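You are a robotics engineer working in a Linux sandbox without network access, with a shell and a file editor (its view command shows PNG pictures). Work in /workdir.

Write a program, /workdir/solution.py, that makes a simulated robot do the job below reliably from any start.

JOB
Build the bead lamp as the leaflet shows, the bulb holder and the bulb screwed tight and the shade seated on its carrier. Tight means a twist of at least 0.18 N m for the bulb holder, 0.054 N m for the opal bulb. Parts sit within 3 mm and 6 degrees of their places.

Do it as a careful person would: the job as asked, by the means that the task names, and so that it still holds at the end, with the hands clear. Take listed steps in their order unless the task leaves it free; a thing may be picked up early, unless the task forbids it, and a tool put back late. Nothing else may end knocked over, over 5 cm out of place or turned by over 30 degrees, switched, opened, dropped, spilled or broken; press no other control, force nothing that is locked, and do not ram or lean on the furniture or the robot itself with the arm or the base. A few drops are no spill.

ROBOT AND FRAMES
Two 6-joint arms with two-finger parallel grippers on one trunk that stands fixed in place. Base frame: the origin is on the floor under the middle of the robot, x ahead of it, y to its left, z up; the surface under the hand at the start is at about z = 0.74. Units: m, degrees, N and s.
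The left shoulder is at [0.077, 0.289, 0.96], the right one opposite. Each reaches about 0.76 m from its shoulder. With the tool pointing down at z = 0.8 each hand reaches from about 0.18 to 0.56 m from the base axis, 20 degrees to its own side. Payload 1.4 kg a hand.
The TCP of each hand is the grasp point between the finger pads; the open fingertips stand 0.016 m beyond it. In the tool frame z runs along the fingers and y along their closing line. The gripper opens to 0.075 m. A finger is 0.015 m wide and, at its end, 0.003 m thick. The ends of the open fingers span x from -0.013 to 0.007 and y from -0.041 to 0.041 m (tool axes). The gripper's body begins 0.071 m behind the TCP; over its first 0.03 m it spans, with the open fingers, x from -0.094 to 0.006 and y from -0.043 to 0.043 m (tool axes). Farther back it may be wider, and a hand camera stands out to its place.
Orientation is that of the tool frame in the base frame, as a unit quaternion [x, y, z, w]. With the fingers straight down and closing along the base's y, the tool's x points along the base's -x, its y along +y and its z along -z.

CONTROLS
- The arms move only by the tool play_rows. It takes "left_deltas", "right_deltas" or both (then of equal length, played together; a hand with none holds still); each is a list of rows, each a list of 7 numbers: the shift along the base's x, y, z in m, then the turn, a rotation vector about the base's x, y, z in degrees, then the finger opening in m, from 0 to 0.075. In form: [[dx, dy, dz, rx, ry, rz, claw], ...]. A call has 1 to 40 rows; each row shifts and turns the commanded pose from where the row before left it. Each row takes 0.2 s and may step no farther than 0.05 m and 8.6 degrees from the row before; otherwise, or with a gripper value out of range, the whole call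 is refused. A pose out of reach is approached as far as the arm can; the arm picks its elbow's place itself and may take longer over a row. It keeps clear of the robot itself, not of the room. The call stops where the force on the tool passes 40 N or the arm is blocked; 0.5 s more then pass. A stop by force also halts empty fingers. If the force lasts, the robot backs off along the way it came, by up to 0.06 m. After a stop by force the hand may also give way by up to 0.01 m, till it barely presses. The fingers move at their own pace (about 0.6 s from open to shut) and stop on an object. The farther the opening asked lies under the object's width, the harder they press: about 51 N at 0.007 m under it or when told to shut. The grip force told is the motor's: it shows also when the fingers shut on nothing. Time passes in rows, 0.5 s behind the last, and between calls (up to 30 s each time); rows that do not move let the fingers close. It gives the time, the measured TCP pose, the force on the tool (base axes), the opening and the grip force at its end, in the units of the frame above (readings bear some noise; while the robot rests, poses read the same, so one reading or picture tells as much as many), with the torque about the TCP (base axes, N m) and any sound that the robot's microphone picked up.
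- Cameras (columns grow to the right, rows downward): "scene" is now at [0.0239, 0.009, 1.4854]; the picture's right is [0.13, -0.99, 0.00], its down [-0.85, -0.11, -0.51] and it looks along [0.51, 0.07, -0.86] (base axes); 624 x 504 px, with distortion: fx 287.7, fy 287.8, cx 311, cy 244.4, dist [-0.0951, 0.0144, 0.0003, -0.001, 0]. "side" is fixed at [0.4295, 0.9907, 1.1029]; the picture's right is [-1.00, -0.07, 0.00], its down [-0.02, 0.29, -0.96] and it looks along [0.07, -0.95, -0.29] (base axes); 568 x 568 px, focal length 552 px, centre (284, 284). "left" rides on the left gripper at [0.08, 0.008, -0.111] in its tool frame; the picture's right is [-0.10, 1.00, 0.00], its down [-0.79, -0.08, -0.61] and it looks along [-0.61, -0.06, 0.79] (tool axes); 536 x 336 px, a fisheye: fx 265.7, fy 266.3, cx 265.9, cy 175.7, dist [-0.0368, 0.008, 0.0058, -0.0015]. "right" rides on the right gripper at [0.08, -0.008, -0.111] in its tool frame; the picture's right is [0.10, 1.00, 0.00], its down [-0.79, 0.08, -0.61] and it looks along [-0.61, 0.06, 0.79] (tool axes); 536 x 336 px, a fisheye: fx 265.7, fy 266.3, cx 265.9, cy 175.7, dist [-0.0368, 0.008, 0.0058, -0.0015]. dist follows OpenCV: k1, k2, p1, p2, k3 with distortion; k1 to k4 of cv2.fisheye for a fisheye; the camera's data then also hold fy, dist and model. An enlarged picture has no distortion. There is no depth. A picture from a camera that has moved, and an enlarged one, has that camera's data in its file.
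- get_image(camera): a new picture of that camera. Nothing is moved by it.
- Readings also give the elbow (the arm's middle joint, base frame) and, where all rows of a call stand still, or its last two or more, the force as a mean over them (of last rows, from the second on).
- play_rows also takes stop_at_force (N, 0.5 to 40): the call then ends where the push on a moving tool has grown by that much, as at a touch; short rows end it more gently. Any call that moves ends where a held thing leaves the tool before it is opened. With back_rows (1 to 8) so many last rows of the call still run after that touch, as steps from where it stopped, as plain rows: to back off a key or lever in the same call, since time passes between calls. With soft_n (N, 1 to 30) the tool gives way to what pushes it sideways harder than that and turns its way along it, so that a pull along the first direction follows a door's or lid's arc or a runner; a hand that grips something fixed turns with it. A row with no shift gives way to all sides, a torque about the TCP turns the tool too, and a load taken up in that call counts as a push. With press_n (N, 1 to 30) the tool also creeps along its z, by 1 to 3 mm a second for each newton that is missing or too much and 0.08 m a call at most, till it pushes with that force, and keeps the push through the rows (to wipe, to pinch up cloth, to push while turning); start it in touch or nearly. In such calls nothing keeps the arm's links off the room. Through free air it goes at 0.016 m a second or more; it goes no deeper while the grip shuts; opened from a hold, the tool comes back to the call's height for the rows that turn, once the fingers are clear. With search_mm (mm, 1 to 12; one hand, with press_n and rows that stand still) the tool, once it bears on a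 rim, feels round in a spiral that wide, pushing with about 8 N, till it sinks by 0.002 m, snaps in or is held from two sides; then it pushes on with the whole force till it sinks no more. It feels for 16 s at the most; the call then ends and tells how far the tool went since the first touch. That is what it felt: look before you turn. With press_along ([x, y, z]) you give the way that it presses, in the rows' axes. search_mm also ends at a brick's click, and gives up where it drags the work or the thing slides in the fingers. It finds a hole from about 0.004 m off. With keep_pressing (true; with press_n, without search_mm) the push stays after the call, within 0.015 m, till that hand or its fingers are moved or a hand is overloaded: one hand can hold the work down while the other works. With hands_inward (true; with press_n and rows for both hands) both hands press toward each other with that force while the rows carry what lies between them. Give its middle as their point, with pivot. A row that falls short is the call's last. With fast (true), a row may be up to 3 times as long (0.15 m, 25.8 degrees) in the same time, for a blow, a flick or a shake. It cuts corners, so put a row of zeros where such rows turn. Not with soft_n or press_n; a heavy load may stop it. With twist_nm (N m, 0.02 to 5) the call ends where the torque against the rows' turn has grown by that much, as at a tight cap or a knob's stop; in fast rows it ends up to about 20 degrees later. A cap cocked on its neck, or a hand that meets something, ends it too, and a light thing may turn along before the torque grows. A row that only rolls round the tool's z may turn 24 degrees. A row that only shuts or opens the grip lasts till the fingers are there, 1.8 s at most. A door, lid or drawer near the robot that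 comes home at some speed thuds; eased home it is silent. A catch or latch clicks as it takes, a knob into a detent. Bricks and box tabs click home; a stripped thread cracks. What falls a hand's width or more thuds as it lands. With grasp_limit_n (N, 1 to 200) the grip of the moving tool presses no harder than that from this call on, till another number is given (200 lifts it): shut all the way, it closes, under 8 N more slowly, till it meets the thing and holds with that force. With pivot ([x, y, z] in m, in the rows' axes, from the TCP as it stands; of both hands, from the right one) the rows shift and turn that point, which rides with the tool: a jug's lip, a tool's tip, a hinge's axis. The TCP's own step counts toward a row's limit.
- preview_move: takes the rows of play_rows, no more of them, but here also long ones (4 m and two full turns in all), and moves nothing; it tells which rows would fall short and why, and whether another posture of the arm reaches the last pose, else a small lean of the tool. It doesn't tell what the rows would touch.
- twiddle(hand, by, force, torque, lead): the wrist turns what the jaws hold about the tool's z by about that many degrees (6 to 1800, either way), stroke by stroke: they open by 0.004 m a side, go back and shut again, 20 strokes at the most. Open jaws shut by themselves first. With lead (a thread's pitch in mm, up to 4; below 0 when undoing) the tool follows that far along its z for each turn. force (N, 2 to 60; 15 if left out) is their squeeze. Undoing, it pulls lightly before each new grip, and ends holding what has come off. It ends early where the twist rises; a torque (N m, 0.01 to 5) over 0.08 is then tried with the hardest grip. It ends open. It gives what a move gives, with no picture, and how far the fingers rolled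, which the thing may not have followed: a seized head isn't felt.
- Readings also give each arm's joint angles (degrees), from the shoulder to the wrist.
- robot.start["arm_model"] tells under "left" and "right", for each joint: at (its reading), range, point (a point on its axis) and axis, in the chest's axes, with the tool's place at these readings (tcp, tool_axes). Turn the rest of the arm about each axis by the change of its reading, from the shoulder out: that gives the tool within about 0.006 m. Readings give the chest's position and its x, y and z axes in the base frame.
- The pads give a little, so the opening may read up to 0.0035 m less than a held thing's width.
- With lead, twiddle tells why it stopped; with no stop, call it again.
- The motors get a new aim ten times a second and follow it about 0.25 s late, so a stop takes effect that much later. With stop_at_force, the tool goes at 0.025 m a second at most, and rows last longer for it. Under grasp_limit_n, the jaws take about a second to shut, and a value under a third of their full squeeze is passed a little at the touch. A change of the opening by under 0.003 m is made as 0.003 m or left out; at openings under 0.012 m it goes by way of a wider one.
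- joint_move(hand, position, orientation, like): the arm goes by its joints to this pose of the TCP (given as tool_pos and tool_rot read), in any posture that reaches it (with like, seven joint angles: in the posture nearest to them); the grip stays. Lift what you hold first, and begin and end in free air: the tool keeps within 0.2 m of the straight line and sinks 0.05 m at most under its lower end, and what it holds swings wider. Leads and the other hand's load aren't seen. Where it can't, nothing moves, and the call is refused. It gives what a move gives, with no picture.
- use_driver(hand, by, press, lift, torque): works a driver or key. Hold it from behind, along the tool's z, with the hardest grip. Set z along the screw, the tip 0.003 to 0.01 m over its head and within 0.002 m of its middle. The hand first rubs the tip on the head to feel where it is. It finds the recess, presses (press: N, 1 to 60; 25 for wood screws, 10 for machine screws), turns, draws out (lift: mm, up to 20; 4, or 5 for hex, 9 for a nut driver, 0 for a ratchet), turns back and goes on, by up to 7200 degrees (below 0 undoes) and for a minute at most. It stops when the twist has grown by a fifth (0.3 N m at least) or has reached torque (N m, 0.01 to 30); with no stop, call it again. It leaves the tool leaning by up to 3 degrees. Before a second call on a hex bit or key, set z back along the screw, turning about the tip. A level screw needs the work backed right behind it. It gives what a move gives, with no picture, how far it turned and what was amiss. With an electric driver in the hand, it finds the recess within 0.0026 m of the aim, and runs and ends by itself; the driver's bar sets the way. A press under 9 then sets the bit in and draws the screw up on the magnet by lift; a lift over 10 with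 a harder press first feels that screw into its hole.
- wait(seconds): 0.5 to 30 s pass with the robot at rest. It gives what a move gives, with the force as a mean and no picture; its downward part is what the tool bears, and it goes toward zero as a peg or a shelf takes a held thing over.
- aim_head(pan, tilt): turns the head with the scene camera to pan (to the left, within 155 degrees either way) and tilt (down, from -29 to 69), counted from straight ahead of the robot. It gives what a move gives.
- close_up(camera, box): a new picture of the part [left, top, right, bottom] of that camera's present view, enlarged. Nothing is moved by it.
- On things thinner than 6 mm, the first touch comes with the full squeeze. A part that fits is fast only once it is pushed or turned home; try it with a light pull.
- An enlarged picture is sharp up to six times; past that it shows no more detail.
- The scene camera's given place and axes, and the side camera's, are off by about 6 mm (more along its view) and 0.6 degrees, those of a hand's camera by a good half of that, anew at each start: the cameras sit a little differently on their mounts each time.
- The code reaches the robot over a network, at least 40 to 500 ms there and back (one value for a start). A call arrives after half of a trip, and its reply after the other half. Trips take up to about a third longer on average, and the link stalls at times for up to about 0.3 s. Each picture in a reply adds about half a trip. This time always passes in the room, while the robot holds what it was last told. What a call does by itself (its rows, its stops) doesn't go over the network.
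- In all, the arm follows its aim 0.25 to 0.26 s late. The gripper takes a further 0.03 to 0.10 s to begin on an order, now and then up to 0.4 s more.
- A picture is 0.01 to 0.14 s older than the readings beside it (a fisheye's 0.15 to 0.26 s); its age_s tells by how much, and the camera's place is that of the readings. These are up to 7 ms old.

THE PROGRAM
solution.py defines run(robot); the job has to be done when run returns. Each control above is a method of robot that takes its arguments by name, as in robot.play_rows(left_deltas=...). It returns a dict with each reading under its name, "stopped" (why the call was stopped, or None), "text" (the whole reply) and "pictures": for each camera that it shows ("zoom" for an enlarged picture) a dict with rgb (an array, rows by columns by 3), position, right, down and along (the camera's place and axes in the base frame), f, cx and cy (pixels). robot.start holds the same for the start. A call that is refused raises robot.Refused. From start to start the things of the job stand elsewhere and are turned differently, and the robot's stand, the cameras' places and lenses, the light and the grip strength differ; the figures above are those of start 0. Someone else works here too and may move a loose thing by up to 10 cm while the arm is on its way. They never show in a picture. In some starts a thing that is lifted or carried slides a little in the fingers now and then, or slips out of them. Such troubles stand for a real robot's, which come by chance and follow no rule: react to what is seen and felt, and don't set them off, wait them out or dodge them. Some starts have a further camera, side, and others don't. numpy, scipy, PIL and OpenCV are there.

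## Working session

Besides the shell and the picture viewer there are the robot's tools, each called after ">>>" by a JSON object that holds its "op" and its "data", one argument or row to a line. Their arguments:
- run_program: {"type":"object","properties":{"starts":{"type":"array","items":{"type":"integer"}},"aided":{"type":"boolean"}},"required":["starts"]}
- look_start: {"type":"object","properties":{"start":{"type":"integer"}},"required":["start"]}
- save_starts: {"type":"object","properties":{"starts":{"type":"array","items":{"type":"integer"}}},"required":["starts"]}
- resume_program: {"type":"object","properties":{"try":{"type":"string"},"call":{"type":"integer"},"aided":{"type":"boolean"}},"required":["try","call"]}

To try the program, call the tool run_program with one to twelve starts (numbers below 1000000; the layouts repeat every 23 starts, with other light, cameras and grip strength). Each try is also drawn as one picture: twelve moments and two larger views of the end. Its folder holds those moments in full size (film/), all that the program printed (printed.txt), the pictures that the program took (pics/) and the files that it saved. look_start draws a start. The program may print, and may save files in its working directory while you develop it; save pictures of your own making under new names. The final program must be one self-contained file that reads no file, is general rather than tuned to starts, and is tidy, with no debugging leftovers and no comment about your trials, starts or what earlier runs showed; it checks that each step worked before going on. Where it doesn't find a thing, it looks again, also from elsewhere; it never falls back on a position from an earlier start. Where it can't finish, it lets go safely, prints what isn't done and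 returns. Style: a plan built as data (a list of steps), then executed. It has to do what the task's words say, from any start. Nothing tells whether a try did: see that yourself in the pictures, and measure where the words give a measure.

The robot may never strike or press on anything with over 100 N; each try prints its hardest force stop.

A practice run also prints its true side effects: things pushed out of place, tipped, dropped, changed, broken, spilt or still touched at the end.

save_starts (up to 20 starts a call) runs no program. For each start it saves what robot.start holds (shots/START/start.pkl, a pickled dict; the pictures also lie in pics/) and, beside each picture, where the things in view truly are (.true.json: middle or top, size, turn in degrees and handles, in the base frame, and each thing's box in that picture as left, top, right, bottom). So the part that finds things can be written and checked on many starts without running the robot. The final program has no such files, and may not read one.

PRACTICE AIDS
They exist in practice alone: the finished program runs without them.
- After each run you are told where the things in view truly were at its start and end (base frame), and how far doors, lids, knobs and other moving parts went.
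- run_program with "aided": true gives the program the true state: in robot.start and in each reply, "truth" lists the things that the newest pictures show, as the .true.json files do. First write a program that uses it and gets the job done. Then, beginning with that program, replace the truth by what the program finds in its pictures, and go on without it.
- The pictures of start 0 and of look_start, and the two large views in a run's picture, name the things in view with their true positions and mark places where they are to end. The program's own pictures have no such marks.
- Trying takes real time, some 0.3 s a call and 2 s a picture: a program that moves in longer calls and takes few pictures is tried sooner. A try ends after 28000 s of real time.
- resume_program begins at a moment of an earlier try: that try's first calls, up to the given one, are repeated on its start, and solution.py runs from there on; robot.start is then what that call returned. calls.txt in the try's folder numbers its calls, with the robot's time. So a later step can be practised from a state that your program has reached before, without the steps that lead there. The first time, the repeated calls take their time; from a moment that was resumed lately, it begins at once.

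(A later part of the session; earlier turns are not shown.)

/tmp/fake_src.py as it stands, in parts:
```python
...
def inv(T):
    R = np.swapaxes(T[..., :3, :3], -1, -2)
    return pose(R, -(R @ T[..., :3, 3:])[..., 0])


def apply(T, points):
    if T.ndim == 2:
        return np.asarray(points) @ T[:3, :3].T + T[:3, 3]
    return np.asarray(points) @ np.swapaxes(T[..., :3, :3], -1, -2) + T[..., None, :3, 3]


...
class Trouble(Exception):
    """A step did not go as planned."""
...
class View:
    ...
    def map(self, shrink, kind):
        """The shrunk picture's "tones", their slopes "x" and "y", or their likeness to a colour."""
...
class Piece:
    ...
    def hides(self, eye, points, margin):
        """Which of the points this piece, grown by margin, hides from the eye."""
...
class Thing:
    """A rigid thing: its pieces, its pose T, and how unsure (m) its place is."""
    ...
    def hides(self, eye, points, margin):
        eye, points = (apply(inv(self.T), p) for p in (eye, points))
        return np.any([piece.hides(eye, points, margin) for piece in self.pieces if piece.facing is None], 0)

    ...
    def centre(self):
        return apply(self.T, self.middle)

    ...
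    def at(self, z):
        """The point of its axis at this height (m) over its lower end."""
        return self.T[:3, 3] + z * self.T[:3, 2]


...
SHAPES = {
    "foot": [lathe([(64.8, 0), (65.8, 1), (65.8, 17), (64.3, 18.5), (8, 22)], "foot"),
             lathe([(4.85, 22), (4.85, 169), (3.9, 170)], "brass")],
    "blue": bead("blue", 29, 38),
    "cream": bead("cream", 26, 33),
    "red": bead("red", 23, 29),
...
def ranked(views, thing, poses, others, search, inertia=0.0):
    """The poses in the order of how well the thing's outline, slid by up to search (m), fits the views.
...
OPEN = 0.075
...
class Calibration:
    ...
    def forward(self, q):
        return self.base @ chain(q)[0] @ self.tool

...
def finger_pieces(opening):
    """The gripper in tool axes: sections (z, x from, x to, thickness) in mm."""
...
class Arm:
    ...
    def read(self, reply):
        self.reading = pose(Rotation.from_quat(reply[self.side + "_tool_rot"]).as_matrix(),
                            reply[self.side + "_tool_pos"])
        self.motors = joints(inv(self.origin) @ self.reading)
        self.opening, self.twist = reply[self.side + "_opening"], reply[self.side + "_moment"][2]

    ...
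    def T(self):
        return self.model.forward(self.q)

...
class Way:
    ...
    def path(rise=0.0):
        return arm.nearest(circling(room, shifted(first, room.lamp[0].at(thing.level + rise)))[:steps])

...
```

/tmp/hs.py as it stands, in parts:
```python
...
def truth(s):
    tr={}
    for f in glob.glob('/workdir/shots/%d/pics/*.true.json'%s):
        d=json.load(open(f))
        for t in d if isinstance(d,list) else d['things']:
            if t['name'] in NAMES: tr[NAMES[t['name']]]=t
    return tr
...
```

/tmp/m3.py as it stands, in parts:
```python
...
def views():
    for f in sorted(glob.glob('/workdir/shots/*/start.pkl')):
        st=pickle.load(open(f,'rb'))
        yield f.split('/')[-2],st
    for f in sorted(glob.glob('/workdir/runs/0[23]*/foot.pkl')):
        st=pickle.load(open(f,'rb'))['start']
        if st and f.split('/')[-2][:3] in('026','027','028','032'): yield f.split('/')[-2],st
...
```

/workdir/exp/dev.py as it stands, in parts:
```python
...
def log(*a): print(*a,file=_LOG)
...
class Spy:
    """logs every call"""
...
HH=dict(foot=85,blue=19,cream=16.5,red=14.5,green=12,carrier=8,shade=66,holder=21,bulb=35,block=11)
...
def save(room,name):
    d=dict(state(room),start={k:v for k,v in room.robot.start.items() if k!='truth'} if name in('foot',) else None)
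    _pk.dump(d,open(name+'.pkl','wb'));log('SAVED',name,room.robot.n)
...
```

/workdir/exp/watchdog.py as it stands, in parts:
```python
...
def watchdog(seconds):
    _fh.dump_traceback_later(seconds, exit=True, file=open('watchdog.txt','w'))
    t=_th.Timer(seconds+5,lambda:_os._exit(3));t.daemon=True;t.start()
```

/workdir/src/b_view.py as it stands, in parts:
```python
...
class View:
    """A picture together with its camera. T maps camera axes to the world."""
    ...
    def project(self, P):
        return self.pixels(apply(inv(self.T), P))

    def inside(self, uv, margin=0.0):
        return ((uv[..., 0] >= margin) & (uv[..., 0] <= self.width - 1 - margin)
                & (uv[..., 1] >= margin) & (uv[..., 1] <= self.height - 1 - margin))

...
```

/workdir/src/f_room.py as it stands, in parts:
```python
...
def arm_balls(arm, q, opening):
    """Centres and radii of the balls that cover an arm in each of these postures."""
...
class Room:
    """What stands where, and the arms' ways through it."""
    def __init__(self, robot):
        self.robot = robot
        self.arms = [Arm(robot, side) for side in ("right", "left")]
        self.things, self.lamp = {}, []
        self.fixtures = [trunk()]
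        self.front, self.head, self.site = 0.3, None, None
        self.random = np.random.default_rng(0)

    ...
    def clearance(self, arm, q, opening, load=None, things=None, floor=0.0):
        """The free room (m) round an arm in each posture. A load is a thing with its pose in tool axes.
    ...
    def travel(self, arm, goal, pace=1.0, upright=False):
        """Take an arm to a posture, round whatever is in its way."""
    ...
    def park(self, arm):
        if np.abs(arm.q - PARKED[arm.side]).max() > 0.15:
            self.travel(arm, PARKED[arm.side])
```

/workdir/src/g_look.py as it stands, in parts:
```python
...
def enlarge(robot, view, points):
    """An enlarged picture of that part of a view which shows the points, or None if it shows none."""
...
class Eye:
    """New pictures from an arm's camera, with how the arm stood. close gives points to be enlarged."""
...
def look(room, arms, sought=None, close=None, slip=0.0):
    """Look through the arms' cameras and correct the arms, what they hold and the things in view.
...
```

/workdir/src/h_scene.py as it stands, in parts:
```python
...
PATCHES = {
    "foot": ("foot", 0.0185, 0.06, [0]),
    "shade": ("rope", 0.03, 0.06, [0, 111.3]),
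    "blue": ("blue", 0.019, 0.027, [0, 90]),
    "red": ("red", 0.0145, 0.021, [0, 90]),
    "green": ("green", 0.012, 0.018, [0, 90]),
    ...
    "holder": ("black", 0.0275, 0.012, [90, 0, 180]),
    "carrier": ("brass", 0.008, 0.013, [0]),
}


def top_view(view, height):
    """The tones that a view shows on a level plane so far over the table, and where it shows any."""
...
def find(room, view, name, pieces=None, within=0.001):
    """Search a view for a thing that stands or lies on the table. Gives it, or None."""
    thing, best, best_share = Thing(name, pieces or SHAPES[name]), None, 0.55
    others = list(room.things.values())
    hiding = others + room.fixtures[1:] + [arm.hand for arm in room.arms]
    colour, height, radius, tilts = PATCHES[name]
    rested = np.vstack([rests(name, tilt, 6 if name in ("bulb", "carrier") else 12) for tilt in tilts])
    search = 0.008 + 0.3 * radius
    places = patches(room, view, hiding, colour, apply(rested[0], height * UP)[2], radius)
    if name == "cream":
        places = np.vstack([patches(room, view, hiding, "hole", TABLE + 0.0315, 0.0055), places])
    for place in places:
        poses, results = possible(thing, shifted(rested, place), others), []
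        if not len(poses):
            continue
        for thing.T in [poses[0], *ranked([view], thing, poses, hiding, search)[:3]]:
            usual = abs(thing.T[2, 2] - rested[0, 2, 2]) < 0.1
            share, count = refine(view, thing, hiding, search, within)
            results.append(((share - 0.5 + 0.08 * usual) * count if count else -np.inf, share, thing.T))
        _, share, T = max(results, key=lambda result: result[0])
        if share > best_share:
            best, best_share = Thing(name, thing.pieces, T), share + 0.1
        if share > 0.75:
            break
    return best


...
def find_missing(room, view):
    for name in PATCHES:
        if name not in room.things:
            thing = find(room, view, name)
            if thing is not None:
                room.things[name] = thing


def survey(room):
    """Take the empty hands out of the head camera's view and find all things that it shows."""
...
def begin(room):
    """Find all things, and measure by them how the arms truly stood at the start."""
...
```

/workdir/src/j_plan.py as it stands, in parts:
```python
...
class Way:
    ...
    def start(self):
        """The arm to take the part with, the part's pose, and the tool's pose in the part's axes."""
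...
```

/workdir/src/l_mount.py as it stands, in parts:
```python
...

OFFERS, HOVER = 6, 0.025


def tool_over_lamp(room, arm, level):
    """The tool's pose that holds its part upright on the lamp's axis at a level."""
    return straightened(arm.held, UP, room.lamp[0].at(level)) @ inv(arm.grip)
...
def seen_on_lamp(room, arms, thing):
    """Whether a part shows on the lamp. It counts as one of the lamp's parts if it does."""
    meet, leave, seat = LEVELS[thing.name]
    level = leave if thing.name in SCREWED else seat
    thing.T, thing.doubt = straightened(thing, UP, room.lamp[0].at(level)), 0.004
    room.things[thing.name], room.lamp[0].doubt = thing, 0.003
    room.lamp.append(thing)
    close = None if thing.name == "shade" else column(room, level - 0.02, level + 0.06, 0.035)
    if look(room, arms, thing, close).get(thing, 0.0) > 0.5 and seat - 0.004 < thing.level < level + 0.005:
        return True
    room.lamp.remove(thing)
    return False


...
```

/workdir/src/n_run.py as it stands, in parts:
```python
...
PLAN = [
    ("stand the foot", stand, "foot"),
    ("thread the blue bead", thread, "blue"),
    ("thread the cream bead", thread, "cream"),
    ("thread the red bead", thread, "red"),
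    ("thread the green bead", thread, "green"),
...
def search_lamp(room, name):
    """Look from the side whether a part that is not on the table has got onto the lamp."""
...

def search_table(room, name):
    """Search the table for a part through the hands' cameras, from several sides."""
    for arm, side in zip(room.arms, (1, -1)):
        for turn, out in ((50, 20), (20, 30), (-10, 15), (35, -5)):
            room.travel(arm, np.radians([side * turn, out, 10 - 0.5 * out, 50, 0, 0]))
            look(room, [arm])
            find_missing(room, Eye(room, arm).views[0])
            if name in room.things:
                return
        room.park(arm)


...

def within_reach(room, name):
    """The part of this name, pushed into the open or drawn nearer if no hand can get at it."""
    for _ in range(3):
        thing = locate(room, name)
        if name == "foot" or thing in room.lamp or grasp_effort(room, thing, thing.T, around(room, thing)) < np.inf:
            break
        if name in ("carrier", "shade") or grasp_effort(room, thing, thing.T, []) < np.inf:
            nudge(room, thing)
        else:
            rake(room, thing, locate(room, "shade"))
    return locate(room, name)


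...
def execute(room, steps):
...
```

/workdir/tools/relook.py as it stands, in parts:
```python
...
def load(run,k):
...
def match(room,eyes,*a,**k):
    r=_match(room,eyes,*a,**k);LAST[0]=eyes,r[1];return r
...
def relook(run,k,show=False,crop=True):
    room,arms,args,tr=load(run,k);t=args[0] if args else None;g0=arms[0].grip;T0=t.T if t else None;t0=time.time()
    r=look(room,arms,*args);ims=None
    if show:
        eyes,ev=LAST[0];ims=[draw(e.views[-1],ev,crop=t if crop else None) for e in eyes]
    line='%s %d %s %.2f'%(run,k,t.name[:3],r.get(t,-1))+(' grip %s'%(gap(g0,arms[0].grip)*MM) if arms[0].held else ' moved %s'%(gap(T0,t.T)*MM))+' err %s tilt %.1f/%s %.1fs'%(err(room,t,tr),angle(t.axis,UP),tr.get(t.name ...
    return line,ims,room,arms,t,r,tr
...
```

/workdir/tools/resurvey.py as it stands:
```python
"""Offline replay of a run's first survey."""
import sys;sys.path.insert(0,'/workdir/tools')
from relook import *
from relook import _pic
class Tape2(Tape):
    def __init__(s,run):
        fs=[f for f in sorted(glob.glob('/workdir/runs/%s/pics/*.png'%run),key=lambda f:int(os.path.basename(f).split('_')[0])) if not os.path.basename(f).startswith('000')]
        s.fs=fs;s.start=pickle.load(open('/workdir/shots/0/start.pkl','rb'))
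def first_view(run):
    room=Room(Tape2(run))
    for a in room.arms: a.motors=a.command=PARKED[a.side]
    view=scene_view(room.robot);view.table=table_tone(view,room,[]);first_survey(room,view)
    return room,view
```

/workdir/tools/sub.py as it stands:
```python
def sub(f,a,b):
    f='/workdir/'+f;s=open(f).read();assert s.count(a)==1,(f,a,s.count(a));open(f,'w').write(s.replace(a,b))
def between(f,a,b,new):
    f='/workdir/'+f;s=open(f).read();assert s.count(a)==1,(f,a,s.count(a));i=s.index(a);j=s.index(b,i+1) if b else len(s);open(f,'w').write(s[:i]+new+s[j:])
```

```bash
cd /workdir; cat > /tmp/edit3.py <<'EOF'
import sys;sys.path.insert(0,'/workdir/tools')
from sub import *
sub('src/h_scene.py','''    """Search a view for a thing that stands or lies on the table. Gives it, or None."""
''','''    """Search a view for a thing that stands or lies on the table. Gives it, or None.

    The likely places in a hand camera's view are examined in enlarged pictures."""
''')
sub('src/h_scene.py','''        for thing.T in [poses[0], *ranked([view], thing, poses, hiding, search)[:3]]:
            usual = abs(thing.T[2, 2] - rested[0, 2, 2]) < 0.1
            share, count = refine(view, thing, hiding, search, within)
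''','''        close = view if view.name == "scene" else enlarge(room.robot, view, apply(poses, thing.dots).reshape(-1, 3))
        for thing.T in [poses[0], *ranked([close], thing, poses, hiding, search)[:3]]:
            usual = abs(thing.T[2, 2] - rested[0, 2, 2]) < 0.1
            share, count = refine(close, thing, hiding, search, within)
''')
between('src/n_run.py','def search_table(','def within_reach(','''def search_table(room, wanted):
    """Search the table for things through the hands' cameras, from several sides."""
    for arm, side in zip(room.arms, (1, -1)):
        for turn, out in ((50, 20), (20, 30), (-10, 15), (35, -5)):
            if wanted.issubset(room.things):
                break
            room.travel(arm, np.radians([side * turn, out, 10 - 0.5 * out, 50, 0, 0]))
            look(room, [arm])
            find_missing(room, Eye(room, arm).views[0])
        room.park(arm)


def locate(room, name):
    """The part of this name. It is searched for if its place is not known, and so, once, is any other thing."""
    wanted = set(PATCHES) - room.lost | {name}
    if not wanted.issubset(room.things):
        survey(room)
    if name not in room.things and room.lamp:
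        search_lamp(room, name)
    if not wanted.issubset(room.things):
        search_table(room, wanted)
    room.lost = set(PATCHES) - set(room.things)
    if name in room.lost:
        raise Trouble("the %s is nowhere to be seen" % name)
    return room.things[name]


''')
sub('src/f_room.py','self.things, self.lamp = {}, []','self.things, self.lamp, self.lost = {}, [], set()')
sub('src/l_mount.py','''    if look(room, arms, thing, close).get(thing, 0.0) > 0.5 and seat - 0.004 < thing.level < level + 0.005:
''','''    share = look(room, arms, thing, close).get(thing, 0.0)
    if share > SHOWING.get(thing.name, 0.5) and seat - 0.004 < thing.level < level + 0.005:
''')
sub('src/l_mount.py','OFFERS, HOVER = 6, 0.025\n','''OFFERS, HOVER = 6, 0.025
# The share of its outline that must show of a part on the lamp, where that is not a half:
# less for dark ones that mirror their surroundings, more for a pale one that chance edges can mimic.
SHOWING = {"blue": 0.35, "holder": 0.38, "bulb": 0.66}
''')
EOF
python3 /tmp/edit3.py
cat > exp/search.py <<'EOF'
_find=find;_refine=refine;_res=[]
def refine(view,thing,*a,**k):
    r=_refine(view,thing,*a,**k);_res.append((thing.T,r));return r
def find(room,view,name,*a,**k):
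    _res.clear();t0=_time.process_time();t=_find(room,view,name,*a,**k)
    if view.name!='scene':
        c=np.array(TR[name]['centre']);vis=view.inside(view.project(c[None]),15)[0] and not any(h.hides(view.T[:3,3],c[None],0.004)[0] for h in [x.hand for x in room.arms]+[v for n,v in room.things.items()])
        r=[r for T,r in _res if t is not None and np.allclose(T,t.T)]
        log('FIND',name,view.name,'vis' if vis else 'hid','d%.2f'%np.linalg.norm(c-view.T[:3,3]),None if t is None else ('err %.0f'%(1e3*np.linalg.norm(t.at(HH[name]/1e3)-c)),'%.2f/%d'%r[0],t.centre.round(2).tolist()),'%.1fs'%(_time.process_time()-t0))
    return t
TR={}
def run(robot):
    watchdog(900)
    room=Room(Spy(robot));begin(room);TR.update(room.robot.truth)
    print('missing',[n for n in PATCHES if n not in room.things])
    for arm,side in zip(room.arms,(1,-1)):
        for turn,out in ((50, 20), (20, 30), (-10, 15), (35, -5)):
            room.travel(arm, np.radians([side * turn, out, 10 - 0.5 * out, 50, 0, 0]))
            look(room,[arm]);view=Eye(room,arm).views[0];keep=dict(room.things);save(room,'s%s%d'%(arm.side,turn))
            for n in ('bulb','cream','holder','carrier'):
                if n in keep and n in TR:
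                    room.things={k:v for k,v in keep.items() if k!=n};find(room,view,n)
            room.things=keep
        room.park(arm)
EOF
sh tools/mk.sh exp/search.py
```

```text
2510 solution.py
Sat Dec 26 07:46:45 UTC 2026
```

>>> {"op": "run_program", "data": {
  "starts": [90,104,119,149,116,170,169,106],
  "aided": true
}}

```text
start 90: the program ran to its end; ended at 133 s after 151 calls; force stops 0; side effects: none; picture: runs/039_start90/film.png
truly, at the start (base frame, m): weighted lamp foot middle [0.446, 0.108, 0.825], turned -90.0 degrees; blue lamp bead middle [0.322, 0.038, 0.759], turned -18.0 degrees; cream lamp bead middle [0.302, 0.28, 0.756], turned 178.0 degrees; red lamp bead middle [0.498, 0.294, 0.754], turned 103.0 degrees; green lamp bead middle [0.477, 0.223, 0.752], turned -93.0 degrees; brass shade carrier middle [0.373, 0.543, 0.748], turned 159.0 degrees; coiled rope shade middle [0.379, -0.259, 0.806], turned 115.0 degrees; bulb holder middle [0.6, 0.022, 0.753], turned -125.0 degrees; opal bulb middle [0.258, -0.105, 0.757], turned 133.0 degrees; drilled bulb block middle [0.47, -0.03, 0.751], turned -90.0 degrees
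truly, at the end (base frame, m): weighted lamp foot middle [0.446, 0.108, 0.825], turned -91.0 degrees; blue lamp bead middle [0.322, 0.038, 0.759], turned -18.0 degrees; cream lamp bead middle [0.302, 0.28, 0.756], turned 178.0 degrees; red lamp bead middle [0.498, 0.294, 0.754], turned 103.0 degrees; green lamp bead middle [0.477, 0.223, 0.752], turned -93.0 degrees; brass shade carrier middle [0.373, 0.543, 0.748], turned 159.0 degrees; coiled rope shade middle [0.379, -0.259, 0.806], turned 115.0 degrees; bulb holder middle [0.6, 0.022, 0.753], turned -125.0 degrees; opal bulb middle [0.258, -0.105, 0.757], turned 133.0 degrees
missing []

start 104: the program ran to its end; ended at 152 s after 150 calls; force stops 0; side effects: none; picture: runs/039_start104/film.png
truly, at the start (base frame, m): weighted lamp foot middle [0.446, 0.134, 0.825], turned -90.0 degrees; blue lamp bead middle [0.466, 0.277, 0.759], turned 60.0 degrees; cream lamp bead middle [0.46, 0.375, 0.756], turned 54.0 degrees; red lamp bead middle [0.643, 0.214, 0.754], turned -174.0 degrees; green lamp bead middle [0.316, 0.163, 0.752], turned -145.0 degrees; brass shade carrier middle [0.539, 0.569, 0.748], turned -58.0 degrees; coiled rope shade middle [0.499, -0.184, 0.806], turned -85.0 degrees; bulb holder middle [0.559, 0.216, 0.753], turned -37.0 degrees; opal bulb middle [0.67, 0.081, 0.757], turned 72.0 degrees; drilled bulb block middle [0.52, 0.02, 0.751], turned -90.0 degrees
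truly, at the end (base frame, m): weighted lamp foot middle [0.446, 0.134, 0.825], turned -90.0 degrees; blue lamp bead middle [0.466, 0.277, 0.759], turned 60.0 degrees; cream lamp bead middle [0.46, 0.375, 0.756], turned 54.0 degrees; red lamp bead middle [0.643, 0.214, 0.754], turned -174.0 degrees; green lamp bead middle [0.316, 0.163, 0.752], turned -145.0 degrees; brass shade carrier middle [0.539, 0.569, 0.748], turned -58.0 degrees; coiled rope shade middle [0.499, -0.184, 0.806], turned -85.0 degrees; bulb holder middle [0.559, 0.216, 0.753], turned -37.0 degrees; opal bulb middle [0.67, 0.081, 0.757], turned 72.0 degrees
missing []

start 119: the program ran to its end; ended at 146 s after 128 calls; force stops 0; side effects: none; picture: runs/039_start119/film.png
truly, at the start (base frame, m): weighted lamp foot middle [0.613, 0.02, 0.825], turned 29.0 degrees; blue lamp bead middle [0.378, 0.028, 0.759], turned -100.0 degrees; cream lamp bead middle [0.486, 0.201, 0.756], turned 135.0 degrees; red lamp bead middle [0.57, 0.253, 0.754], turned 109.0 degrees; green lamp bead middle [0.405, 0.158, 0.752], turned 71.0 degrees; brass shade carrier middle [0.465, 0.396, 0.748], turned 175.0 degrees; coiled rope shade middle [0.439, -0.233, 0.806], turned -86.0 degrees; bulb holder middle [0.456, -0.005, 0.753], turned -80.0 degrees; opal bulb middle [0.666, -0.169, 0.757], turned -168.0 degrees; drilled bulb block middle [0.57, -0.18, 0.751], turned -90.0 degrees
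truly, at the end (base frame, m): weighted lamp foot middle [0.613, 0.02, 0.825], turned 29.0 degrees; blue lamp bead middle [0.378, 0.028, 0.759], turned -100.0 degrees; cream lamp bead middle [0.486, 0.201, 0.756], turned 135.0 degrees; red lamp bead middle [0.57, 0.253, 0.754], turned 109.0 degrees; green lamp bead middle [0.405, 0.158, 0.752], turned 71.0 degrees; brass shade carrier middle [0.465, 0.396, 0.748], turned 175.0 degrees; coiled rope shade middle [0.406, -0.302, 0.806], turned -86.0 degrees; bulb holder middle [0.456, -0.005, 0.753], turned -80.0 degrees; opal bulb middle [0.666, -0.169, 0.757], turned -168.0 degrees
missing []

start 149: the program ran to its end; ended at 161 s after 139 calls; force stops 0; side effects: none; picture: runs/039_start149/film.png
truly, at the start (base frame, m): weighted lamp foot middle [0.475, 0.134, 0.825], turned -179.0 degrees; blue lamp bead middle [0.277, 0.019, 0.759], turned 154.0 degrees; cream lamp bead middle [0.5, 0.265, 0.756], turned -10.0 degrees; red lamp bead middle [0.348, 0.211, 0.754], turned -18.0 degrees; green lamp bead middle [0.28, 0.36, 0.752], turned 148.0 degrees; brass shade carrier middle [0.447, 0.473, 0.748], turned 66.0 degrees; coiled rope shade middle [0.355, -0.337, 0.806], turned 130.0 degrees; bulb holder middle [0.387, -0.042, 0.753], turned -77.0 degrees; opal bulb middle [0.619, -0.059, 0.757], turned -70.0 degrees; drilled bulb block middle [0.47, -0.08, 0.751], turned -90.0 degrees
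truly, at the end (base frame, m): weighted lamp foot middle [0.475, 0.134, 0.825], turned -179.0 degrees; blue lamp bead middle [0.277, 0.019, 0.759], turned 154.0 degrees; cream lamp bead middle [0.5, 0.265, 0.756], turned -10.0 degrees; red lamp bead middle [0.348, 0.211, 0.754], turned -18.0 degrees; green lamp bead middle [0.28, 0.36, 0.752], turned 148.0 degrees; brass shade carrier middle [0.447, 0.473, 0.748], turned 66.0 degrees; coiled rope shade middle [0.355, -0.337, 0.806], turned 130.0 degrees; bulb holder middle [0.387, -0.042, 0.753], turned -77.0 degrees; opal bulb middle [0.619, -0.059, 0.757], turned -70.0 degrees
missing []

start 116: the program ran to its end; ended at 121 s after 126 calls; force stops 0; side effects: none; picture: runs/039_start116/film.png
truly, at the start (base frame, m): weighted lamp foot middle [0.34, -0.108, 0.825], turned 94.0 degrees; blue lamp bead middle [0.385, 0.278, 0.759], turned -54.0 degrees; cream lamp bead middle [0.496, 0.019, 0.756], turned -74.0 degrees; red lamp bead middle [0.374, 0.042, 0.754], turned -132.0 degrees; green lamp bead middle [0.28, 0.031, 0.752], turned 54.0 degrees; brass shade carrier middle [0.415, 0.486, 0.748], turned -166.0 degrees; coiled rope shade middle [0.533, -0.38, 0.806], turned 120.0 degrees; bulb holder middle [0.489, 0.092, 0.753], turned 20.0 degrees; opal bulb middle [0.469, -0.099, 0.765], turned 108.0 degrees; drilled bulb block middle [0.463, -0.147, 0.751], turned -100.0 degrees
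truly, at the end (base frame, m): weighted lamp foot middle [0.34, -0.108, 0.825], turned 94.0 degrees; blue lamp bead middle [0.385, 0.278, 0.759], turned -54.0 degrees; cream lamp bead middle [0.496, 0.019, 0.756], turned -74.0 degrees; red lamp bead middle [0.374, 0.042, 0.754], turned -132.0 degrees; green lamp bead middle [0.28, 0.031, 0.752], turned 54.0 degrees; brass shade carrier middle [0.415, 0.486, 0.748], turned -166.0 degrees; coiled rope shade middle [0.533, -0.38, 0.806], turned 120.0 degrees; bulb holder middle [0.489, 0.092, 0.753], turned 20.0 degrees; opal bulb middle [0.469, -0.099, 0.765], turned 108.0 degrees; drilled bulb block middle [0.463, -0.147, 0.751], turned -100.0 degrees
missing []

start 170: the program ran to its end; ended at 139 s after 129 calls; force stops 0; side effects: none; picture: runs/039_start170/film.png
truly, at the start (base frame, m): weighted lamp foot middle [0.463, 0.089, 0.825], turned -167.0 degrees; blue lamp bead middle [0.421, 0.33, 0.759], turned -101.0 degrees; cream lamp bead middle [0.594, 0.15, 0.756], turned -53.0 degrees; red lamp bead middle [0.317, 0.189, 0.754], turned -153.0 degrees; green lamp bead middle [0.445, 0.209, 0.752], turned 77.0 degrees; brass shade carrier middle [0.453, 0.54, 0.748], turned -120.0 degrees; coiled rope shade middle [0.407, -0.22, 0.806], turned 6.0 degrees; bulb holder middle [0.431, -0.044, 0.753], turned -88.0 degrees; opal bulb middle [0.656, 0.0, 0.757], turned 91.0 degrees; drilled bulb block middle [0.52, -0.08, 0.751], turned -90.0 degrees
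truly, at the end (base frame, m): weighted lamp foot middle [0.463, 0.089, 0.825], turned -167.0 degrees; blue lamp bead middle [0.421, 0.33, 0.759], turned -101.0 degrees; cream lamp bead middle [0.594, 0.15, 0.756], turned -53.0 degrees; red lamp bead middle [0.317, 0.189, 0.754], turned -153.0 degrees; green lamp bead middle [0.445, 0.209, 0.752], turned 77.0 degrees; brass shade carrier middle [0.453, 0.54, 0.748], turned -120.0 degrees; coiled rope shade middle [0.407, -0.22, 0.806], turned 6.0 degrees; bulb holder middle [0.431, -0.044, 0.753], turned -88.0 degrees; opal bulb middle [0.656, 0.0, 0.757], turned 91.0 degrees
missing []

start 169: the program ran to its end; ended at 135 s after 153 calls; force stops 0; side effects: none; picture: runs/039_start169/film.png
truly, at the start (base frame, m): weighted lamp foot middle [0.513, 0.0, 0.825], turned 76.0 degrees; blue lamp bead middle [0.51, 0.248, 0.759], turned -88.0 degrees; cream lamp bead middle [0.532, 0.386, 0.756], turned -20.0 degrees; red lamp bead middle [0.387, 0.146, 0.754], turned -119.0 degrees; green lamp bead middle [0.419, -0.141, 0.752], turned 89.0 degrees; brass shade carrier middle [0.464, 0.541, 0.748], turned -11.0 degrees; coiled rope shade middle [0.432, -0.307, 0.806], turned -120.0 degrees; bulb holder middle [0.678, -0.358, 0.753], turned 22.0 degrees; opal bulb middle [0.688, -0.126, 0.757], turned 70.0 degrees; drilled bulb block middle [0.57, -0.13, 0.751], turned -90.0 degrees
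truly, at the end (base frame, m): weighted lamp foot middle [0.513, 0.0, 0.825], turned 76.0 degrees; blue lamp bead middle [0.51, 0.248, 0.759], turned -88.0 degrees; cream lamp bead middle [0.532, 0.386, 0.756], turned -20.0 degrees; red lamp bead middle [0.387, 0.146, 0.754], turned -119.0 degrees; green lamp bead middle [0.419, -0.141, 0.752], turned 89.0 degrees; brass shade carrier middle [0.464, 0.541, 0.748], turned -11.0 degrees; coiled rope shade middle [0.432, -0.307, 0.806], turned -120.0 degrees; bulb holder middle [0.678, -0.358, 0.753], turned 22.0 degrees; opal bulb middle [0.688, -0.126, 0.757], turned 70.0 degrees
missing []

start 106: the program ran to its end; ended at 140 s after 147 calls; force stops 0; side effects: none; picture: runs/039_start106/film.png
truly, at the start (base frame, m): weighted lamp foot middle [0.5, 0.12, 0.825], turned -90.0 degrees; blue lamp bead middle [0.331, 0.313, 0.759], turned -30.0 degrees; cream lamp bead middle [0.543, 0.309, 0.756], turned -61.0 degrees; red lamp bead middle [0.438, 0.229, 0.754], turned 82.0 degrees; green lamp bead middle [0.677, 0.235, 0.752], turned -174.0 degrees; brass shade carrier middle [0.461, 0.565, 0.748], turned -139.0 degrees; coiled rope shade middle [0.428, -0.191, 0.806], turned -176.0 degrees; bulb holder middle [0.41, -0.01, 0.753], turned 28.0 degrees; opal bulb middle [0.64, 0.03, 0.757], turned 49.0 degrees; drilled bulb block middle [0.52, -0.03, 0.751], turned -90.0 degrees
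truly, at the end (base frame, m): weighted lamp foot middle [0.5, 0.12, 0.825], turned -90.0 degrees; blue lamp bead middle [0.331, 0.313, 0.759], turned -30.0 degrees; cream lamp bead middle [0.543, 0.309, 0.756], turned -61.0 degrees; red lamp bead middle [0.438, 0.229, 0.754], turned 82.0 degrees; green lamp bead middle [0.677, 0.235, 0.752], turned -174.0 degrees; brass shade carrier middle [0.461, 0.565, 0.748], turned -139.0 degrees; coiled rope shade middle [0.428, -0.191, 0.806], turned -176.0 degrees; bulb holder middle [0.41, -0.01, 0.753], turned 28.0 degrees; opal bulb middle [0.64, 0.03, 0.757], turned 49.0 degrees
missing []
```

```bash
cd /workdir; cat > /tmp/fs.py <<'EOF'
import glob,re,sys
for n in ('bulb','cream','holder','carrier'):
    print('==',n)
    for f in sorted(glob.glob('/workdir/runs/%s_*/log.txt'%sys.argv[1])):
        o=[]
        for l in open(f):
            if l.startswith('FIND '+n):
                m=re.search(r"err (\d+)', '(\S+)'",l);v=l.split()[3]=='vis'
                o.append(('-' if v else '.') if not m else ('%s' if int(m[1])<25 else 'FALSE%s')%m[2][1:])
        print(f.split('/')[-2][9:],' '.join(o))
EOF
python3 /tmp/fs.py 039; grep -vE '^FIND' runs/039_start119/log.txt | cut -c1-170 | sed -n '9,34p'
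```

```text
== bulb
104 - . .70/61 .99/86 .97/79 .94/122 .97/75 .00/88
106 - . .82/34 .98/86 .00/71 . .95/64 .00/70
116 .95/131 .96/90 .84/56 .77/113 - .95/120 . .98/103
119 .91/47 . .95/87 .97/87 . . .88/78 .96/81
149 .97/94 .92/124 .96/70 .96/95 - . .91/57 .95/97
169 .94/70 .88/115 .98/66 .96/76 FALSE.57/122 . .96/72 .97/63
170 .96/90 FALSE.58/116 .93/75 .97/87 .98/88 FALSE.64/22 .95/61 .00/75
90 . FALSE.62/16 . . .99/133 .95/116 . .98/121
== cream
104 - - . - FALSE.58/86 . .00/96 .
106 .93/95 .86/65 . - . .00/114 .00/114 .
116 - .93/113 .90/82 .97/108 .00/112 FALSE.69/98 .95/64 .00/108
119 .00/108 - . .00/91 .94/110 .00/124 .00/112 .
149 .94/106 .90/52 . - FALSE.64/14 .00/122 .00/116 .
169 - .73/56 . - FALSE.66/114 .94/77 .00/116 .
170 FALSE.69/113 FALSE.66/85 .91/88 .92/89 .93/54 FALSE.56/97 .97/99 .96/95
90 - . . .92/72 . FALSE.60/104 FALSE.60/117 .
== holder
104 .93/82 - . .93/72 .90/81 .94/131 .94/100 .90/96
106 .95/125 .94/113 FALSE.61/49 .94/114 .96/106 .96/99 . .85/87
116 - .90/100 . .91/81 .96/112 .96/109 .90/49 .96/83
119 .95/98 .96/105 . .99/78 .95/115 .94/116 .86/73 .95/96
149 .93/110 .96/126 . .90/70 .95/128 .92/96 FALSE.60/15 .93/110
169 . .96/68 .96/101 .84/44 - . . -
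170 .95/101 .92/130 .90/83 .92/96 .95/123 .93/101 . .93/92
90 .98/91 . .86/57 .95/82 .97/69 .97/121 .95/64 .97/64
== carrier
104 - . . - . . .99/278 .
106 . .92/188 . .95/168 . . .93/321 .
116 . .97/193 . .96/181 . . .99/296 .
119 - .96/188 . .99/202 . .98/307 .95/289 .
149 . .87/198 . .94/180 . . .00/257 .
169 . .93/172 . .96/161 . . .96/296 .
170 . .89/178 . .93/166 . . .99/297 .
90 . .86/158 . .91/161 . . . .
  #7 t=16.2 aim_ r0 {'pan': 5, 'tilt': 60} [0.1892, -0.4104, 1.0054] F [1.5, 0.2, 2.1] M [0.01, 0.03, -0.01] 0.075 0.0  
SURVEY 1 front 0.316 {'foot': [0.621, 0.015, 0.825, 0], 'shade': [0.448, -0.236, 0.806, 0], 'blue': [0.386, 0.024, 0.759, 0], 'red': [0.579, 0.247, 0.754, 0], 'green': [0
  #15 t=32.5 play r20  [0.3145, 0.0084, 0.9378] F [-2.8, -4.4, -0.6] M [0.02, 0.01, -0.04] 0.075 0.1  
     miss [0.3, -1.4, -2.4, -0.3, 0.1, 0.5] dq [91.0, 36.1, -21.5, -29.9, -0.3, -5.6] lag [0.29, 0.5, -0.56, -0.25, -0.54, -0.24] lev [38.0, 29.0, 4.0]
look1 r [-4.9, -3.0, -3.0, -0.9, 0.8, 0.5] blu100 bul73 red81 cre81 foo95 gre100 hol95 sha89 blo100 car30  {'blu': [0.7, 1.0, -0.0], 'red': [1.3, 0.3, 0.0], 'bul': [-2.2,
SAVED sright50 17
  #25 t=41.8 play r9  [0.4576, -0.16, 0.9019] F [-6.3, -1.8, -1.0] M [0.0, 0.01, 0.01] 0.075 0.1  
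     miss [0.5, -0.0, 0.3, -0.2, -0.6, -0.0] dq [-30.3, 9.0, -5.2, -0.8, -1.2, 0.1] lag [-0.38, 0.93, -1.0, 0.25, -0.04, -0.28] lev [41.0, 28.0, 3.0]
look2 r [0.9, 1.9, 2.6, 0.3, -0.2, -0.0] blu100 bul100 red90 cre88 foo100 gre100 hol83 sha3 blo98 car18   0.5s 
SAVED sright20 27
  #45 t=60.8 play r9  [0.4478, -0.3768, 0.9655] F [1.1, 1.1, 0.0] M [-0.03, 0.02, -0.07] 0.075 0.1  
     miss [0.1, -1.3, 0.2, -0.5, 0.2, 0.0] dq [-30.2, -14.1, 6.2, 0.8, -0.5, -0.6] lag [-0.37, -0.56, 0.23, -0.19, 0.47, -0.2] lev [37.0, 30.0, 5.0]
look3 r [0.5, -0.7, 0.9, 0.1, -0.0, 0.0] bul57 foo91 hol77 sha10 blo100  {'bul': [1.5, -1.0, -0.0]} 0.3s 
SAVED sright-10 47
  #64 t=76.5 play r11  [0.3433, -0.1063, 1.0319] F [2.9, -0.3, 1.2] M [0.04, -0.02, 0.1] 0.075 0.1  
     miss [0.3, 2.3, 1.5, 0.9, 0.3, 0.3] dq [44.7, -20.3, 10.2, -0.3, 1.5, 0.2] lag [0.32, -0.61, 0.5, -0.05, -0.39, 0.48] lev [30.0, 32.0, 7.0]
look4 r [0.2, 0.4, 0.6, -0.1, 0.0, 0.1] blu100 bul68 red95 cre96 foo97 gre100 hol87 sha0 blo100 car17   0.5s 
SAVED sright35 66
  #76 t=89.2 play r17  [0.1831, -0.4188, 1.0074] F [2.6, -0.2, 1.4] M [-0.03, -0.03, -0.04] 0.075 0.2  
     miss [-2.3, -1.7, 1.1, -1.0, 0.7, -0.7] dq [-74.6, -10.5, 9.8, 30.3, -2.4, 0.8] lag [-0.38, -0.37, 0.5, 0.36, 0.2, -0.31] lev [18.0, 24.0, -1.0]
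  #77 t=94.4 play l22  [0.3099, -0.0075, 0.9406] F [-3.2, 4.0, -0.8] M [0.06, 0.06, 0.01] 0.075 0.0  
     miss [-2.5, -0.3, 1.3, -0.5, 0.1, -1.2] dq [-105.3, 33.4, -20.4, -30.4, -2.4, 4.4] lag [-0.15, 1.08, -1.0, -0.23, 0.13, 0.03] lev [38.0, 29.0, 4.0]
look5 l [-2.3, 1.1, -0.2, 0.2, 0.2, -0.1] blu100 red6 cre92 foo99 hol85 sha13 blo100  {'foo': [0.2, 1.4, 0.0]} 0.4s 
SAVED sleft50 79
  #92 t=107.3 play l9  [0.4533, 0.1615, 0.8969] F [-4.2, 1.9, 0.1] M [-0.01, -0.03, -0.01] 0.075 0.0  
     miss [1.8, 2.7, -0.2, 0.5, -0.0, 0.8] dq [30.7, 10.9, -6.2, 0.4, 1.4, -0.9] lag [0.01, 0.63, -0.44, -0.01, 0.25, -0.28] lev [41.0, 27.0, 3.0]
```

```bash
cd /workdir; cat > /tmp/cov.py <<'EOF'
import sys;sys.path.insert(0,'/workdir/tools')
from relook import *
np.set_printoptions(precision=2)
class Rob:
    def __init__(s,st): s.start=st
st=pickle.load(open('/workdir/shots/0/start.pkl','rb'));room=Room(Rob(st))
x,y=np.meshgrid(np.arange(0.22,0.8,0.06),np.arange(0.64,-0.56,-0.04),indexing='ij');P=np.c_[x.ravel(),y.ravel(),np.full(x.size,0.76)]
def cover(post):
    n=0
    for arm,side in zip(room.arms,(1,-1)):
        v=View(st['pictures'][arm.side],arm.side)
        for p in post:
            q=np.radians([side*p[0],*p[1:],0,0]);T=arm.model.forward(q);v.T=T@arm.mount
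            c,r=arm_balls(arm,q[None],OPEN)
            if side==1: print(p,T[:3,3],'low %.2f'%(c[0,:,2]-r).min(),'cam',v.T[:3,3])
            h=Thing('hand',finger_pieces(OPEN),T)
            n=n+(v.inside(v.project(P),20)&(apply(inv(v.T),P)[:,2]>0.1)&~h.hides(v.T[:3,3],P,0.008)&(np.linalg.norm(P-v.T[:3,3],axis=1)<0.6))
    for row in n.reshape(x.shape)[::-1]: print(''.join(map(str,row)))
cover([(t,o,10-0.5*o,50) for t,o in ((50, 20), (20, 30), (-10, 15), (35, -5))])
cover([(t,o,-5-0.7*o,55) for t,o in ((50, 20), (20, 35), (-15, 20), (25, 0))])
cover([(t,o,-5-0.7*o,45) for t,o in ((50, 25), (20, 35), (-15, 25), (20, 0))])
EOF
python3 /tmp/cov.py; cat > /tmp/mv.py <<'EOF'
import re,glob
for f in sorted(g for a in ('026','027','028','029','030','032','033') for g in glob.glob('/workdir/runs/%s_*/log.txt'%a)):
    L=open(f).read().split('\n')
    for i,l in enumerate(L):
        m=re.match(r'TROUBLE t=(\d+) the (\w+) is not where',l)
        if m:
            o=[]
            for p in L[:i]:
                if p.startswith('SURVEY'): o=[]
                elif p.startswith('>> take'): o.append('<'+p.split()[-1][:3]+'>')
                elif p.startswith('look'):
                    s=re.search(r' %s(\d+)'%m[2][:3],p)
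                    if s: o.append(s[1])
            print(f.split('/')[-2],m[2],' '.join(o[-16:]))
EOF
python3 /tmp/mv.py
```

```text
(50, 20, 0.0, 50) [0.32 0.01 0.94] low 0.92 cam [ 0.25 -0.08  1.02]
(20, 30, -5.0, 50) [ 0.45 -0.16  0.9 ] low 0.88 cam [ 0.36 -0.2   0.98]
(-10, 15, 2.5, 50) [ 0.45 -0.37  0.96] low 0.94 cam [ 0.33 -0.36  1.03]
(35, -5, 12.5, 50) [ 0.34 -0.11  1.02] low 1.01 cam [ 0.24 -0.19  1.07]
0001222220002355454320002222200
1000223332133446864432123332200
1110133334333557876533343333001
1111122235535557675554553222111
1111122344557666666675544322111
1111110122555577677655522101111
1000000012333445654433321000000
0000000001123334443332110000000
0000001122222222022222222110000
0000011122222210001222222111000
(50, 20, -19.0, 55) [0.35 0.05 1.04] low 1.02 cam [ 0.28 -0.06  1.09]
(20, 35, -29.5, 55) [ 0.53 -0.13  0.98] low 0.96 cam [ 0.42 -0.18  1.04]
(-15, 20, -19.0, 55) [ 0.5  -0.42  1.04] low 1.02 cam [ 0.37 -0.39  1.09]
(25, 0, -5.0, 55) [ 0.4  -0.14  1.09] low 1.08 cam [ 0.29 -0.2   1.13]
1112222222345444444354322222211
1111222222455666666655422222211
1111111113444467776444431111111
1000000022223344454332222000000
0000000122233331212333222100000
0000001122233110001133222110000
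0000001111331100000113211110000
0000011111210000000001211111000
0000011111100000000000111111000
0000011111100000000000111111000
(50, 25, -22.5, 45) [0.39 0.09 1.04] low 1.03 cam [ 0.31 -0.02  1.07]
(20, 35, -29.5, 45) [ 0.57 -0.12  1.  ] low 0.98 cam [ 0.45 -0.17  1.03]
(-15, 25, -22.5, 45) [ 0.55 -0.43  1.04] low 1.03 cam [ 0.42 -0.41  1.07]
(20, 0, -5.0, 45) [ 0.45 -0.16  1.12] low 1.09 cam [ 0.32 -0.21  1.13]
1111111112344444444444321111111
1000000002222342234322220000000
0000000122222111011122222100000
0000001122221110001112222110000
0000011122211000000011222211000
0000011111110000000001011111000
0000111110000000000000001111100
0000111110000000000000001111100
0000111100000000000000000111100
0000111100000000000000000111100
026_start1 holder 75 86 65 <gre> 86 46 50 69 <car> 59 64 62 70 58 <hol> 0
026_start3 green 58 65 75 82 <red> 77 78 88 95 90 95 90 95 82 <gre> 0
026_start30 green <cre> 100 100 87 83 69 67 70 <red> 88 76 82 79 <gre> 87 5
026_start30 shade <sha>
026_start30 shade <sha> 7
027_start16 green 91 91 91 80 89 85 <red> 85 83 86 89 87 84 95 <gre> 0
027_start19 foot <hol> 85 88 100 96 100 <foo> 26
027_start22 foot <red> 96 100 100 92 95 <foo> 5
027_start6 cream <cre> 14
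028_start49 foot <foo> 25
028_start55 green 85 93 93 92 85 97 <red> 100 100 94 91 91 92 84 <gre> 0
028_start56 holder 81 76 85 88 83 84 85 77 <car> 85 84 82 80 86 <hol> 8
028_start59 foot <bul> 98 97 93 98 99 <foo> 3
032_start74 foot <foo> 4
032_start75 lamp <foo> <blu>
032_start76 lamp <foo> <blu>
032_start78 blue <foo> <blu> 0
032_start79 foot <foo> 14
033_start84 blue <blu> 0
033_start86 red 95 97 93 100 <cre> 58 79 70 90 95 96 93 100 <red> 100 0
033_start88 foot <hol> 87 80 100 98 100 <foo> 27
033_start90 bulb 28 37 <bul> 29
033_start91 red 92 95 91 90 91 90 88 87 <cre> 90 90 92 89 <red> 91 22
```

```bash
cd /workdir; sed -i '/^cover(/d' /tmp/cov.py; cat >> /tmp/cov.py <<'EOF'
cover([(t,o,-0.85*o,68) for t,o in ((55, 15), (25, 28), (-15, 20), (20, -12))])
cover([(t,o,-0.8*o,66) for t,o in ((50, 20), (20, 28), (-15, 22), (60, -15),(5,-15))])
EOF
python3 /tmp/cov.py
cat > /tmp/sc.py <<'EOF'
import sys;sys.path.insert(0,'/workdir/tools')
from resurvey import *
import relook
runs=sorted(os.path.basename(g) for a in sys.argv[1:] for g in glob.glob('/workdir/runs/%s_*'%a))
_refine=refine;res=[]
def ref(view,thing,*a,**k):
    r=_refine(view,thing,*a,**k);res.append((thing.T,r));return r
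relook.refine=ref
def got(t): return [r for T,r in res if np.allclose(T,t.T)][0]
for run in runs:
    room,view=first_view(run);o=[]
    for n in PATCHES:
        res.clear();t=find(room,view,n)
        if t is not None: room.things[n]=t
        if t is None: o.append(n+':MISS')
        elif got(t)[0]<0.85: o.append('%s:%.2f'%(n,got(t)[0]))
    for n in ('bulb','cream','holder'):
        res.clear();t=find(room,view,n)
        if t is not None: o.append('GHOST %s:%.2f/%d %s'%(n,*got(t),t.centre[:2].round(2).tolist()))
    print(run,' '.join(o),flush=True)
EOF
(timeout 400 python3 /tmp/sc.py 032 039 > /tmp/c1.txt 2>&1 &); time timeout 400 python3 /tmp/sc.py 033 028 > /tmp/c2.txt 2>&1; cat /tmp/c1.txt /tmp/c2.txt
```

```text
(55, 15, -12.75, 68) [0.28 0.01 1.02] low 1.01 cam [ 0.22 -0.09  1.1 ]
(25, 28, -23.8, 68) [ 0.44 -0.12  0.99] low 0.97 cam [ 0.35 -0.18  1.07]
(-15, 20, -17.0, 68) [ 0.44 -0.4   1.01] low 1.00 cam [ 0.33 -0.38  1.09]
(20, -12, 10.2, 68) [ 0.31 -0.21  1.05] low 1.03 cam [ 0.2  -0.26  1.12]
0011122111221112221112211122111
0001222222223343434332222222210
1111233333445565656544433333211
1112233334454557875545443333221
1222222224544677877644542222222
1111111133333467677433333111111
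1000000122334444644443322100000
0000000012233444244433221000000
0000000012233321212333221000000
0000001111123221012232111110000
(50, 20, -16.0, 66) [0.32 0.01 1.01] low 0.99 cam [ 0.25 -0.09  1.09]
(20, 28, -22.400000000000002, 66) [ 0.46 -0.15  0.99] low 0.97 cam [ 0.36 -0.2   1.07]
(-15, 22, -17.6, 66) [ 0.45 -0.41  1.  ] low 0.99 cam [ 0.34 -0.38  1.08]
(60, -15, 12.0, 66) [ 0.19 -0.07  1.05] low 1.04 cam [ 0.14 -0.18  1.12]
(5, -15, 12.0, 66) [ 0.32 -0.28  1.05] low 1.04 cam [ 0.2  -0.3   1.12]
0012222111211222222211211122221
0012222222332445454423322222221
1112333334454444644445433333321
11233333345766771077667643333332
2222222234556789998765543222222
2222111223334579897543332211122
0000000002244566866544220000000
0000000002334445454443320000000
0000001111224431213442211110000
0000001112222211011222221110000
032_start65 GHOST cream:0.55/38 [0.52, 0.2] GHOST holder:0.78/9 [0.83, 0.74]
032_start66 bulb:0.80 GHOST bulb:0.57/23 [0.51, 0.24]
032_start72 bulb:0.84 GHOST bulb:0.59/17 [0.68, 0.48]
032_start73 bulb:0.85 GHOST cream:0.61/28 [0.59, -0.13]
032_start74 bulb:0.83 GHOST bulb:0.72/18 [0.55, 0.1]
032_start75 GHOST bulb:0.60/30 [0.6, -0.62] GHOST cream:0.60/30 [0.7, -0.6]
032_start76 blue:0.84 bulb:0.85 GHOST bulb:0.60/10 [0.77, 0.14] GHOST cream:0.62/29 [0.5, 0.39]
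032_start77 bulb:0.85
032_start78 
032_start79 blue:0.84
032_start80 bulb:0.79
032_start82 GHOST bulb:0.67/9 [0.73, 0.24] GHOST holder:0.59/22 [0.4, 0.77]
039_start104 green:0.80 holder:0.84
039_start106 
039_start116 GHOST bulb:0.56/43 [0.28, -0.04]
039_start119 bulb:0.85 holder:0.85 GHOST bulb:0.58/12 [0.74, -0.0]
039_start149 bulb:0.81 GHOST holder:0.68/22 [0.38, 0.74]
039_start169 bulb:0.84
039_start170 
039_start90 
028_start46 GHOST cream:0.56/41 [0.41, 0.22]
028_start47 
028_start48 bulb:0.84
028_start49 bulb:0.84
028_start50 
028_start51 GHOST bulb:0.64/11 [0.7, 0.21]
028_start52 green:0.80
028_start53 
028_start54 GHOST bulb:0.57/14 [0.7, 0.05]
028_start55 
028_start56 
028_start59 
033_start73 bulb:0.85 GHOST bulb:0.57/21 [0.52, -0.22]
033_start77 bulb:0.85
033_start79 GHOST bulb:0.55/29 [0.5, 0.15]
033_start83 GHOST cream:0.66/32 [0.64, -0.6]
033_start84 GHOST bulb:0.75/12 [0.68, 0.13]
033_start85 block:0.83 GHOST bulb:0.57/14 [0.69, 0.22]
033_start86 
033_start87 holder:0.82 GHOST holder:0.58/12 [0.5, -0.11]
033_start88 
033_start89 bulb:0.78 GHOST bulb:0.57/35 [0.68, -0.6]
033_start90 
033_start91 
real	5m50.853s
user	5m43.556s
sys	0m0.592s
```

```bash
cd /workdir; cat > /tmp/edit4.py <<'EOF'
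import sys;sys.path.insert(0,'/workdir/tools')
from sub import *
sub('src/h_scene.py','''    thing, best, best_share = Thing(name, pieces or SHAPES[name]), None, 0.55
''','''    thing, best, best_share = Thing(name, pieces or SHAPES[name]), None, 0.68 if name in COLOURLESS else 0.5
''')
sub('src/h_scene.py','''            results.append(((share - 0.5 + 0.08 * usual) * count if count else -np.inf, share, thing.T))
''','''            score = (share - 0.5 + 0.08 * usual) * count if count else -np.inf
            results.append((score, share - 2 / max(count, 1), thing.T))
''')
sub('src/h_scene.py','''            best, best_share = Thing(name, thing.pieces, T), share + 0.1
        if share > 0.75:
''','''            best, best_share = Thing(name, thing.pieces, T), share + 0.08
        if share > 0.73:
''')
sub('src/h_scene.py','''    "carrier": ("brass", 0.008, 0.013, [0]),
}
''','''    "carrier": ("brass", 0.008, 0.013, [0]),
}
# The wood's grain and shadows can mimic these, so more of their outline has to show.
COLOURLESS = ("bulb", "cream", "holder")
''')
between('src/n_run.py','def search_table(','def locate(','''def search_table(room, wanted):
    """Search the table for things through the hands' cameras, from several sides."""
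    for arm, side in zip(room.arms, (1, -1)):
        for turn, out in ((-35, -10), (-15, 22), (20, 28), (50, 20), (60, -15), (10, -15)):
            q = np.radians([side * turn, out, -0.8 * out, 66, 0, 0])
            if not wanted.issubset(room.things) and room.clearance(arm, q[None], OPEN)[0] > 0.03:
                room.travel(arm, q)
                look(room, [arm])
                find_missing(room, Eye(room, arm).views[0])
        room.park(arm)


''')
EOF
python3 /tmp/edit4.py; sed -i '/^cover(/d' /tmp/cov.py; echo 'cover([(t,o,-0.8*o,66) for t,o in ((-35, -10), (-15, 22), (20, 28), (50, 20), (60, -15), (10, -15))])' >> /tmp/cov.py; python3 /tmp/cov.py
cat > exp/blind.py <<'EOF'
# the head camera misses some things at first, and again after the third bead
_find=find;BLIND={'bulb','cream'}
def find(room,view,name,*a,**k):
    if view.name=='scene' and name in BLIND: return None
    t=_find(room,view,name,*a,**k)
    if view.name!='scene':
        tr=room.robot.truth.get(name)
        log('FIND',name,view.name,None if t is None else t.centre.round(3).tolist(),tr and tr['centre'])
        if t is not None: BLIND.discard(name)
    return t
_perf=perform
def perform(room,action,name):
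    if name in('green','bulb'):
        n='holder' if name=='green' else 'bulb';BLIND.add(n);room.things.pop(n,None)
    return _perf(room,action,name)
def run(robot):
    watchdog(2700)
    execute(Room(Spy(robot)),PLAN)
EOF
sh tools/mk.sh exp/blind.py
```

```text
(-35, -10, 8.0, 66) [ 0.29 -0.46  1.05] low 1.04 cam [ 0.19 -0.4   1.12]
(-15, 22, -17.6, 66) [ 0.45 -0.41  1.  ] low 0.99 cam [ 0.34 -0.38  1.08]
(20, 28, -22.400000000000002, 66) [ 0.46 -0.15  0.99] low 0.97 cam [ 0.36 -0.2   1.07]
(50, 20, -16.0, 66) [0.32 0.01 1.01] low 0.99 cam [ 0.25 -0.09  1.09]
(60, -15, 12.0, 66) [ 0.19 -0.07  1.05] low 1.04 cam [ 0.14 -0.18  1.12]
(10, -15, 12.0, 66) [ 0.32 -0.25  1.05] low 1.04 cam [ 0.2  -0.28  1.12]
0012222111211222222211211122221
0012222222332445454423322222221
1123444445554444644445544444432
22344444456877771077678754444443
3333333345667889998876654333333
3333222334444679897644443322233
1111110002244566866544220001111
1110000002334445454443320000001
1000001111224432223442211110000
0000001112223311011332221110000
2507 solution.py
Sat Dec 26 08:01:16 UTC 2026
```

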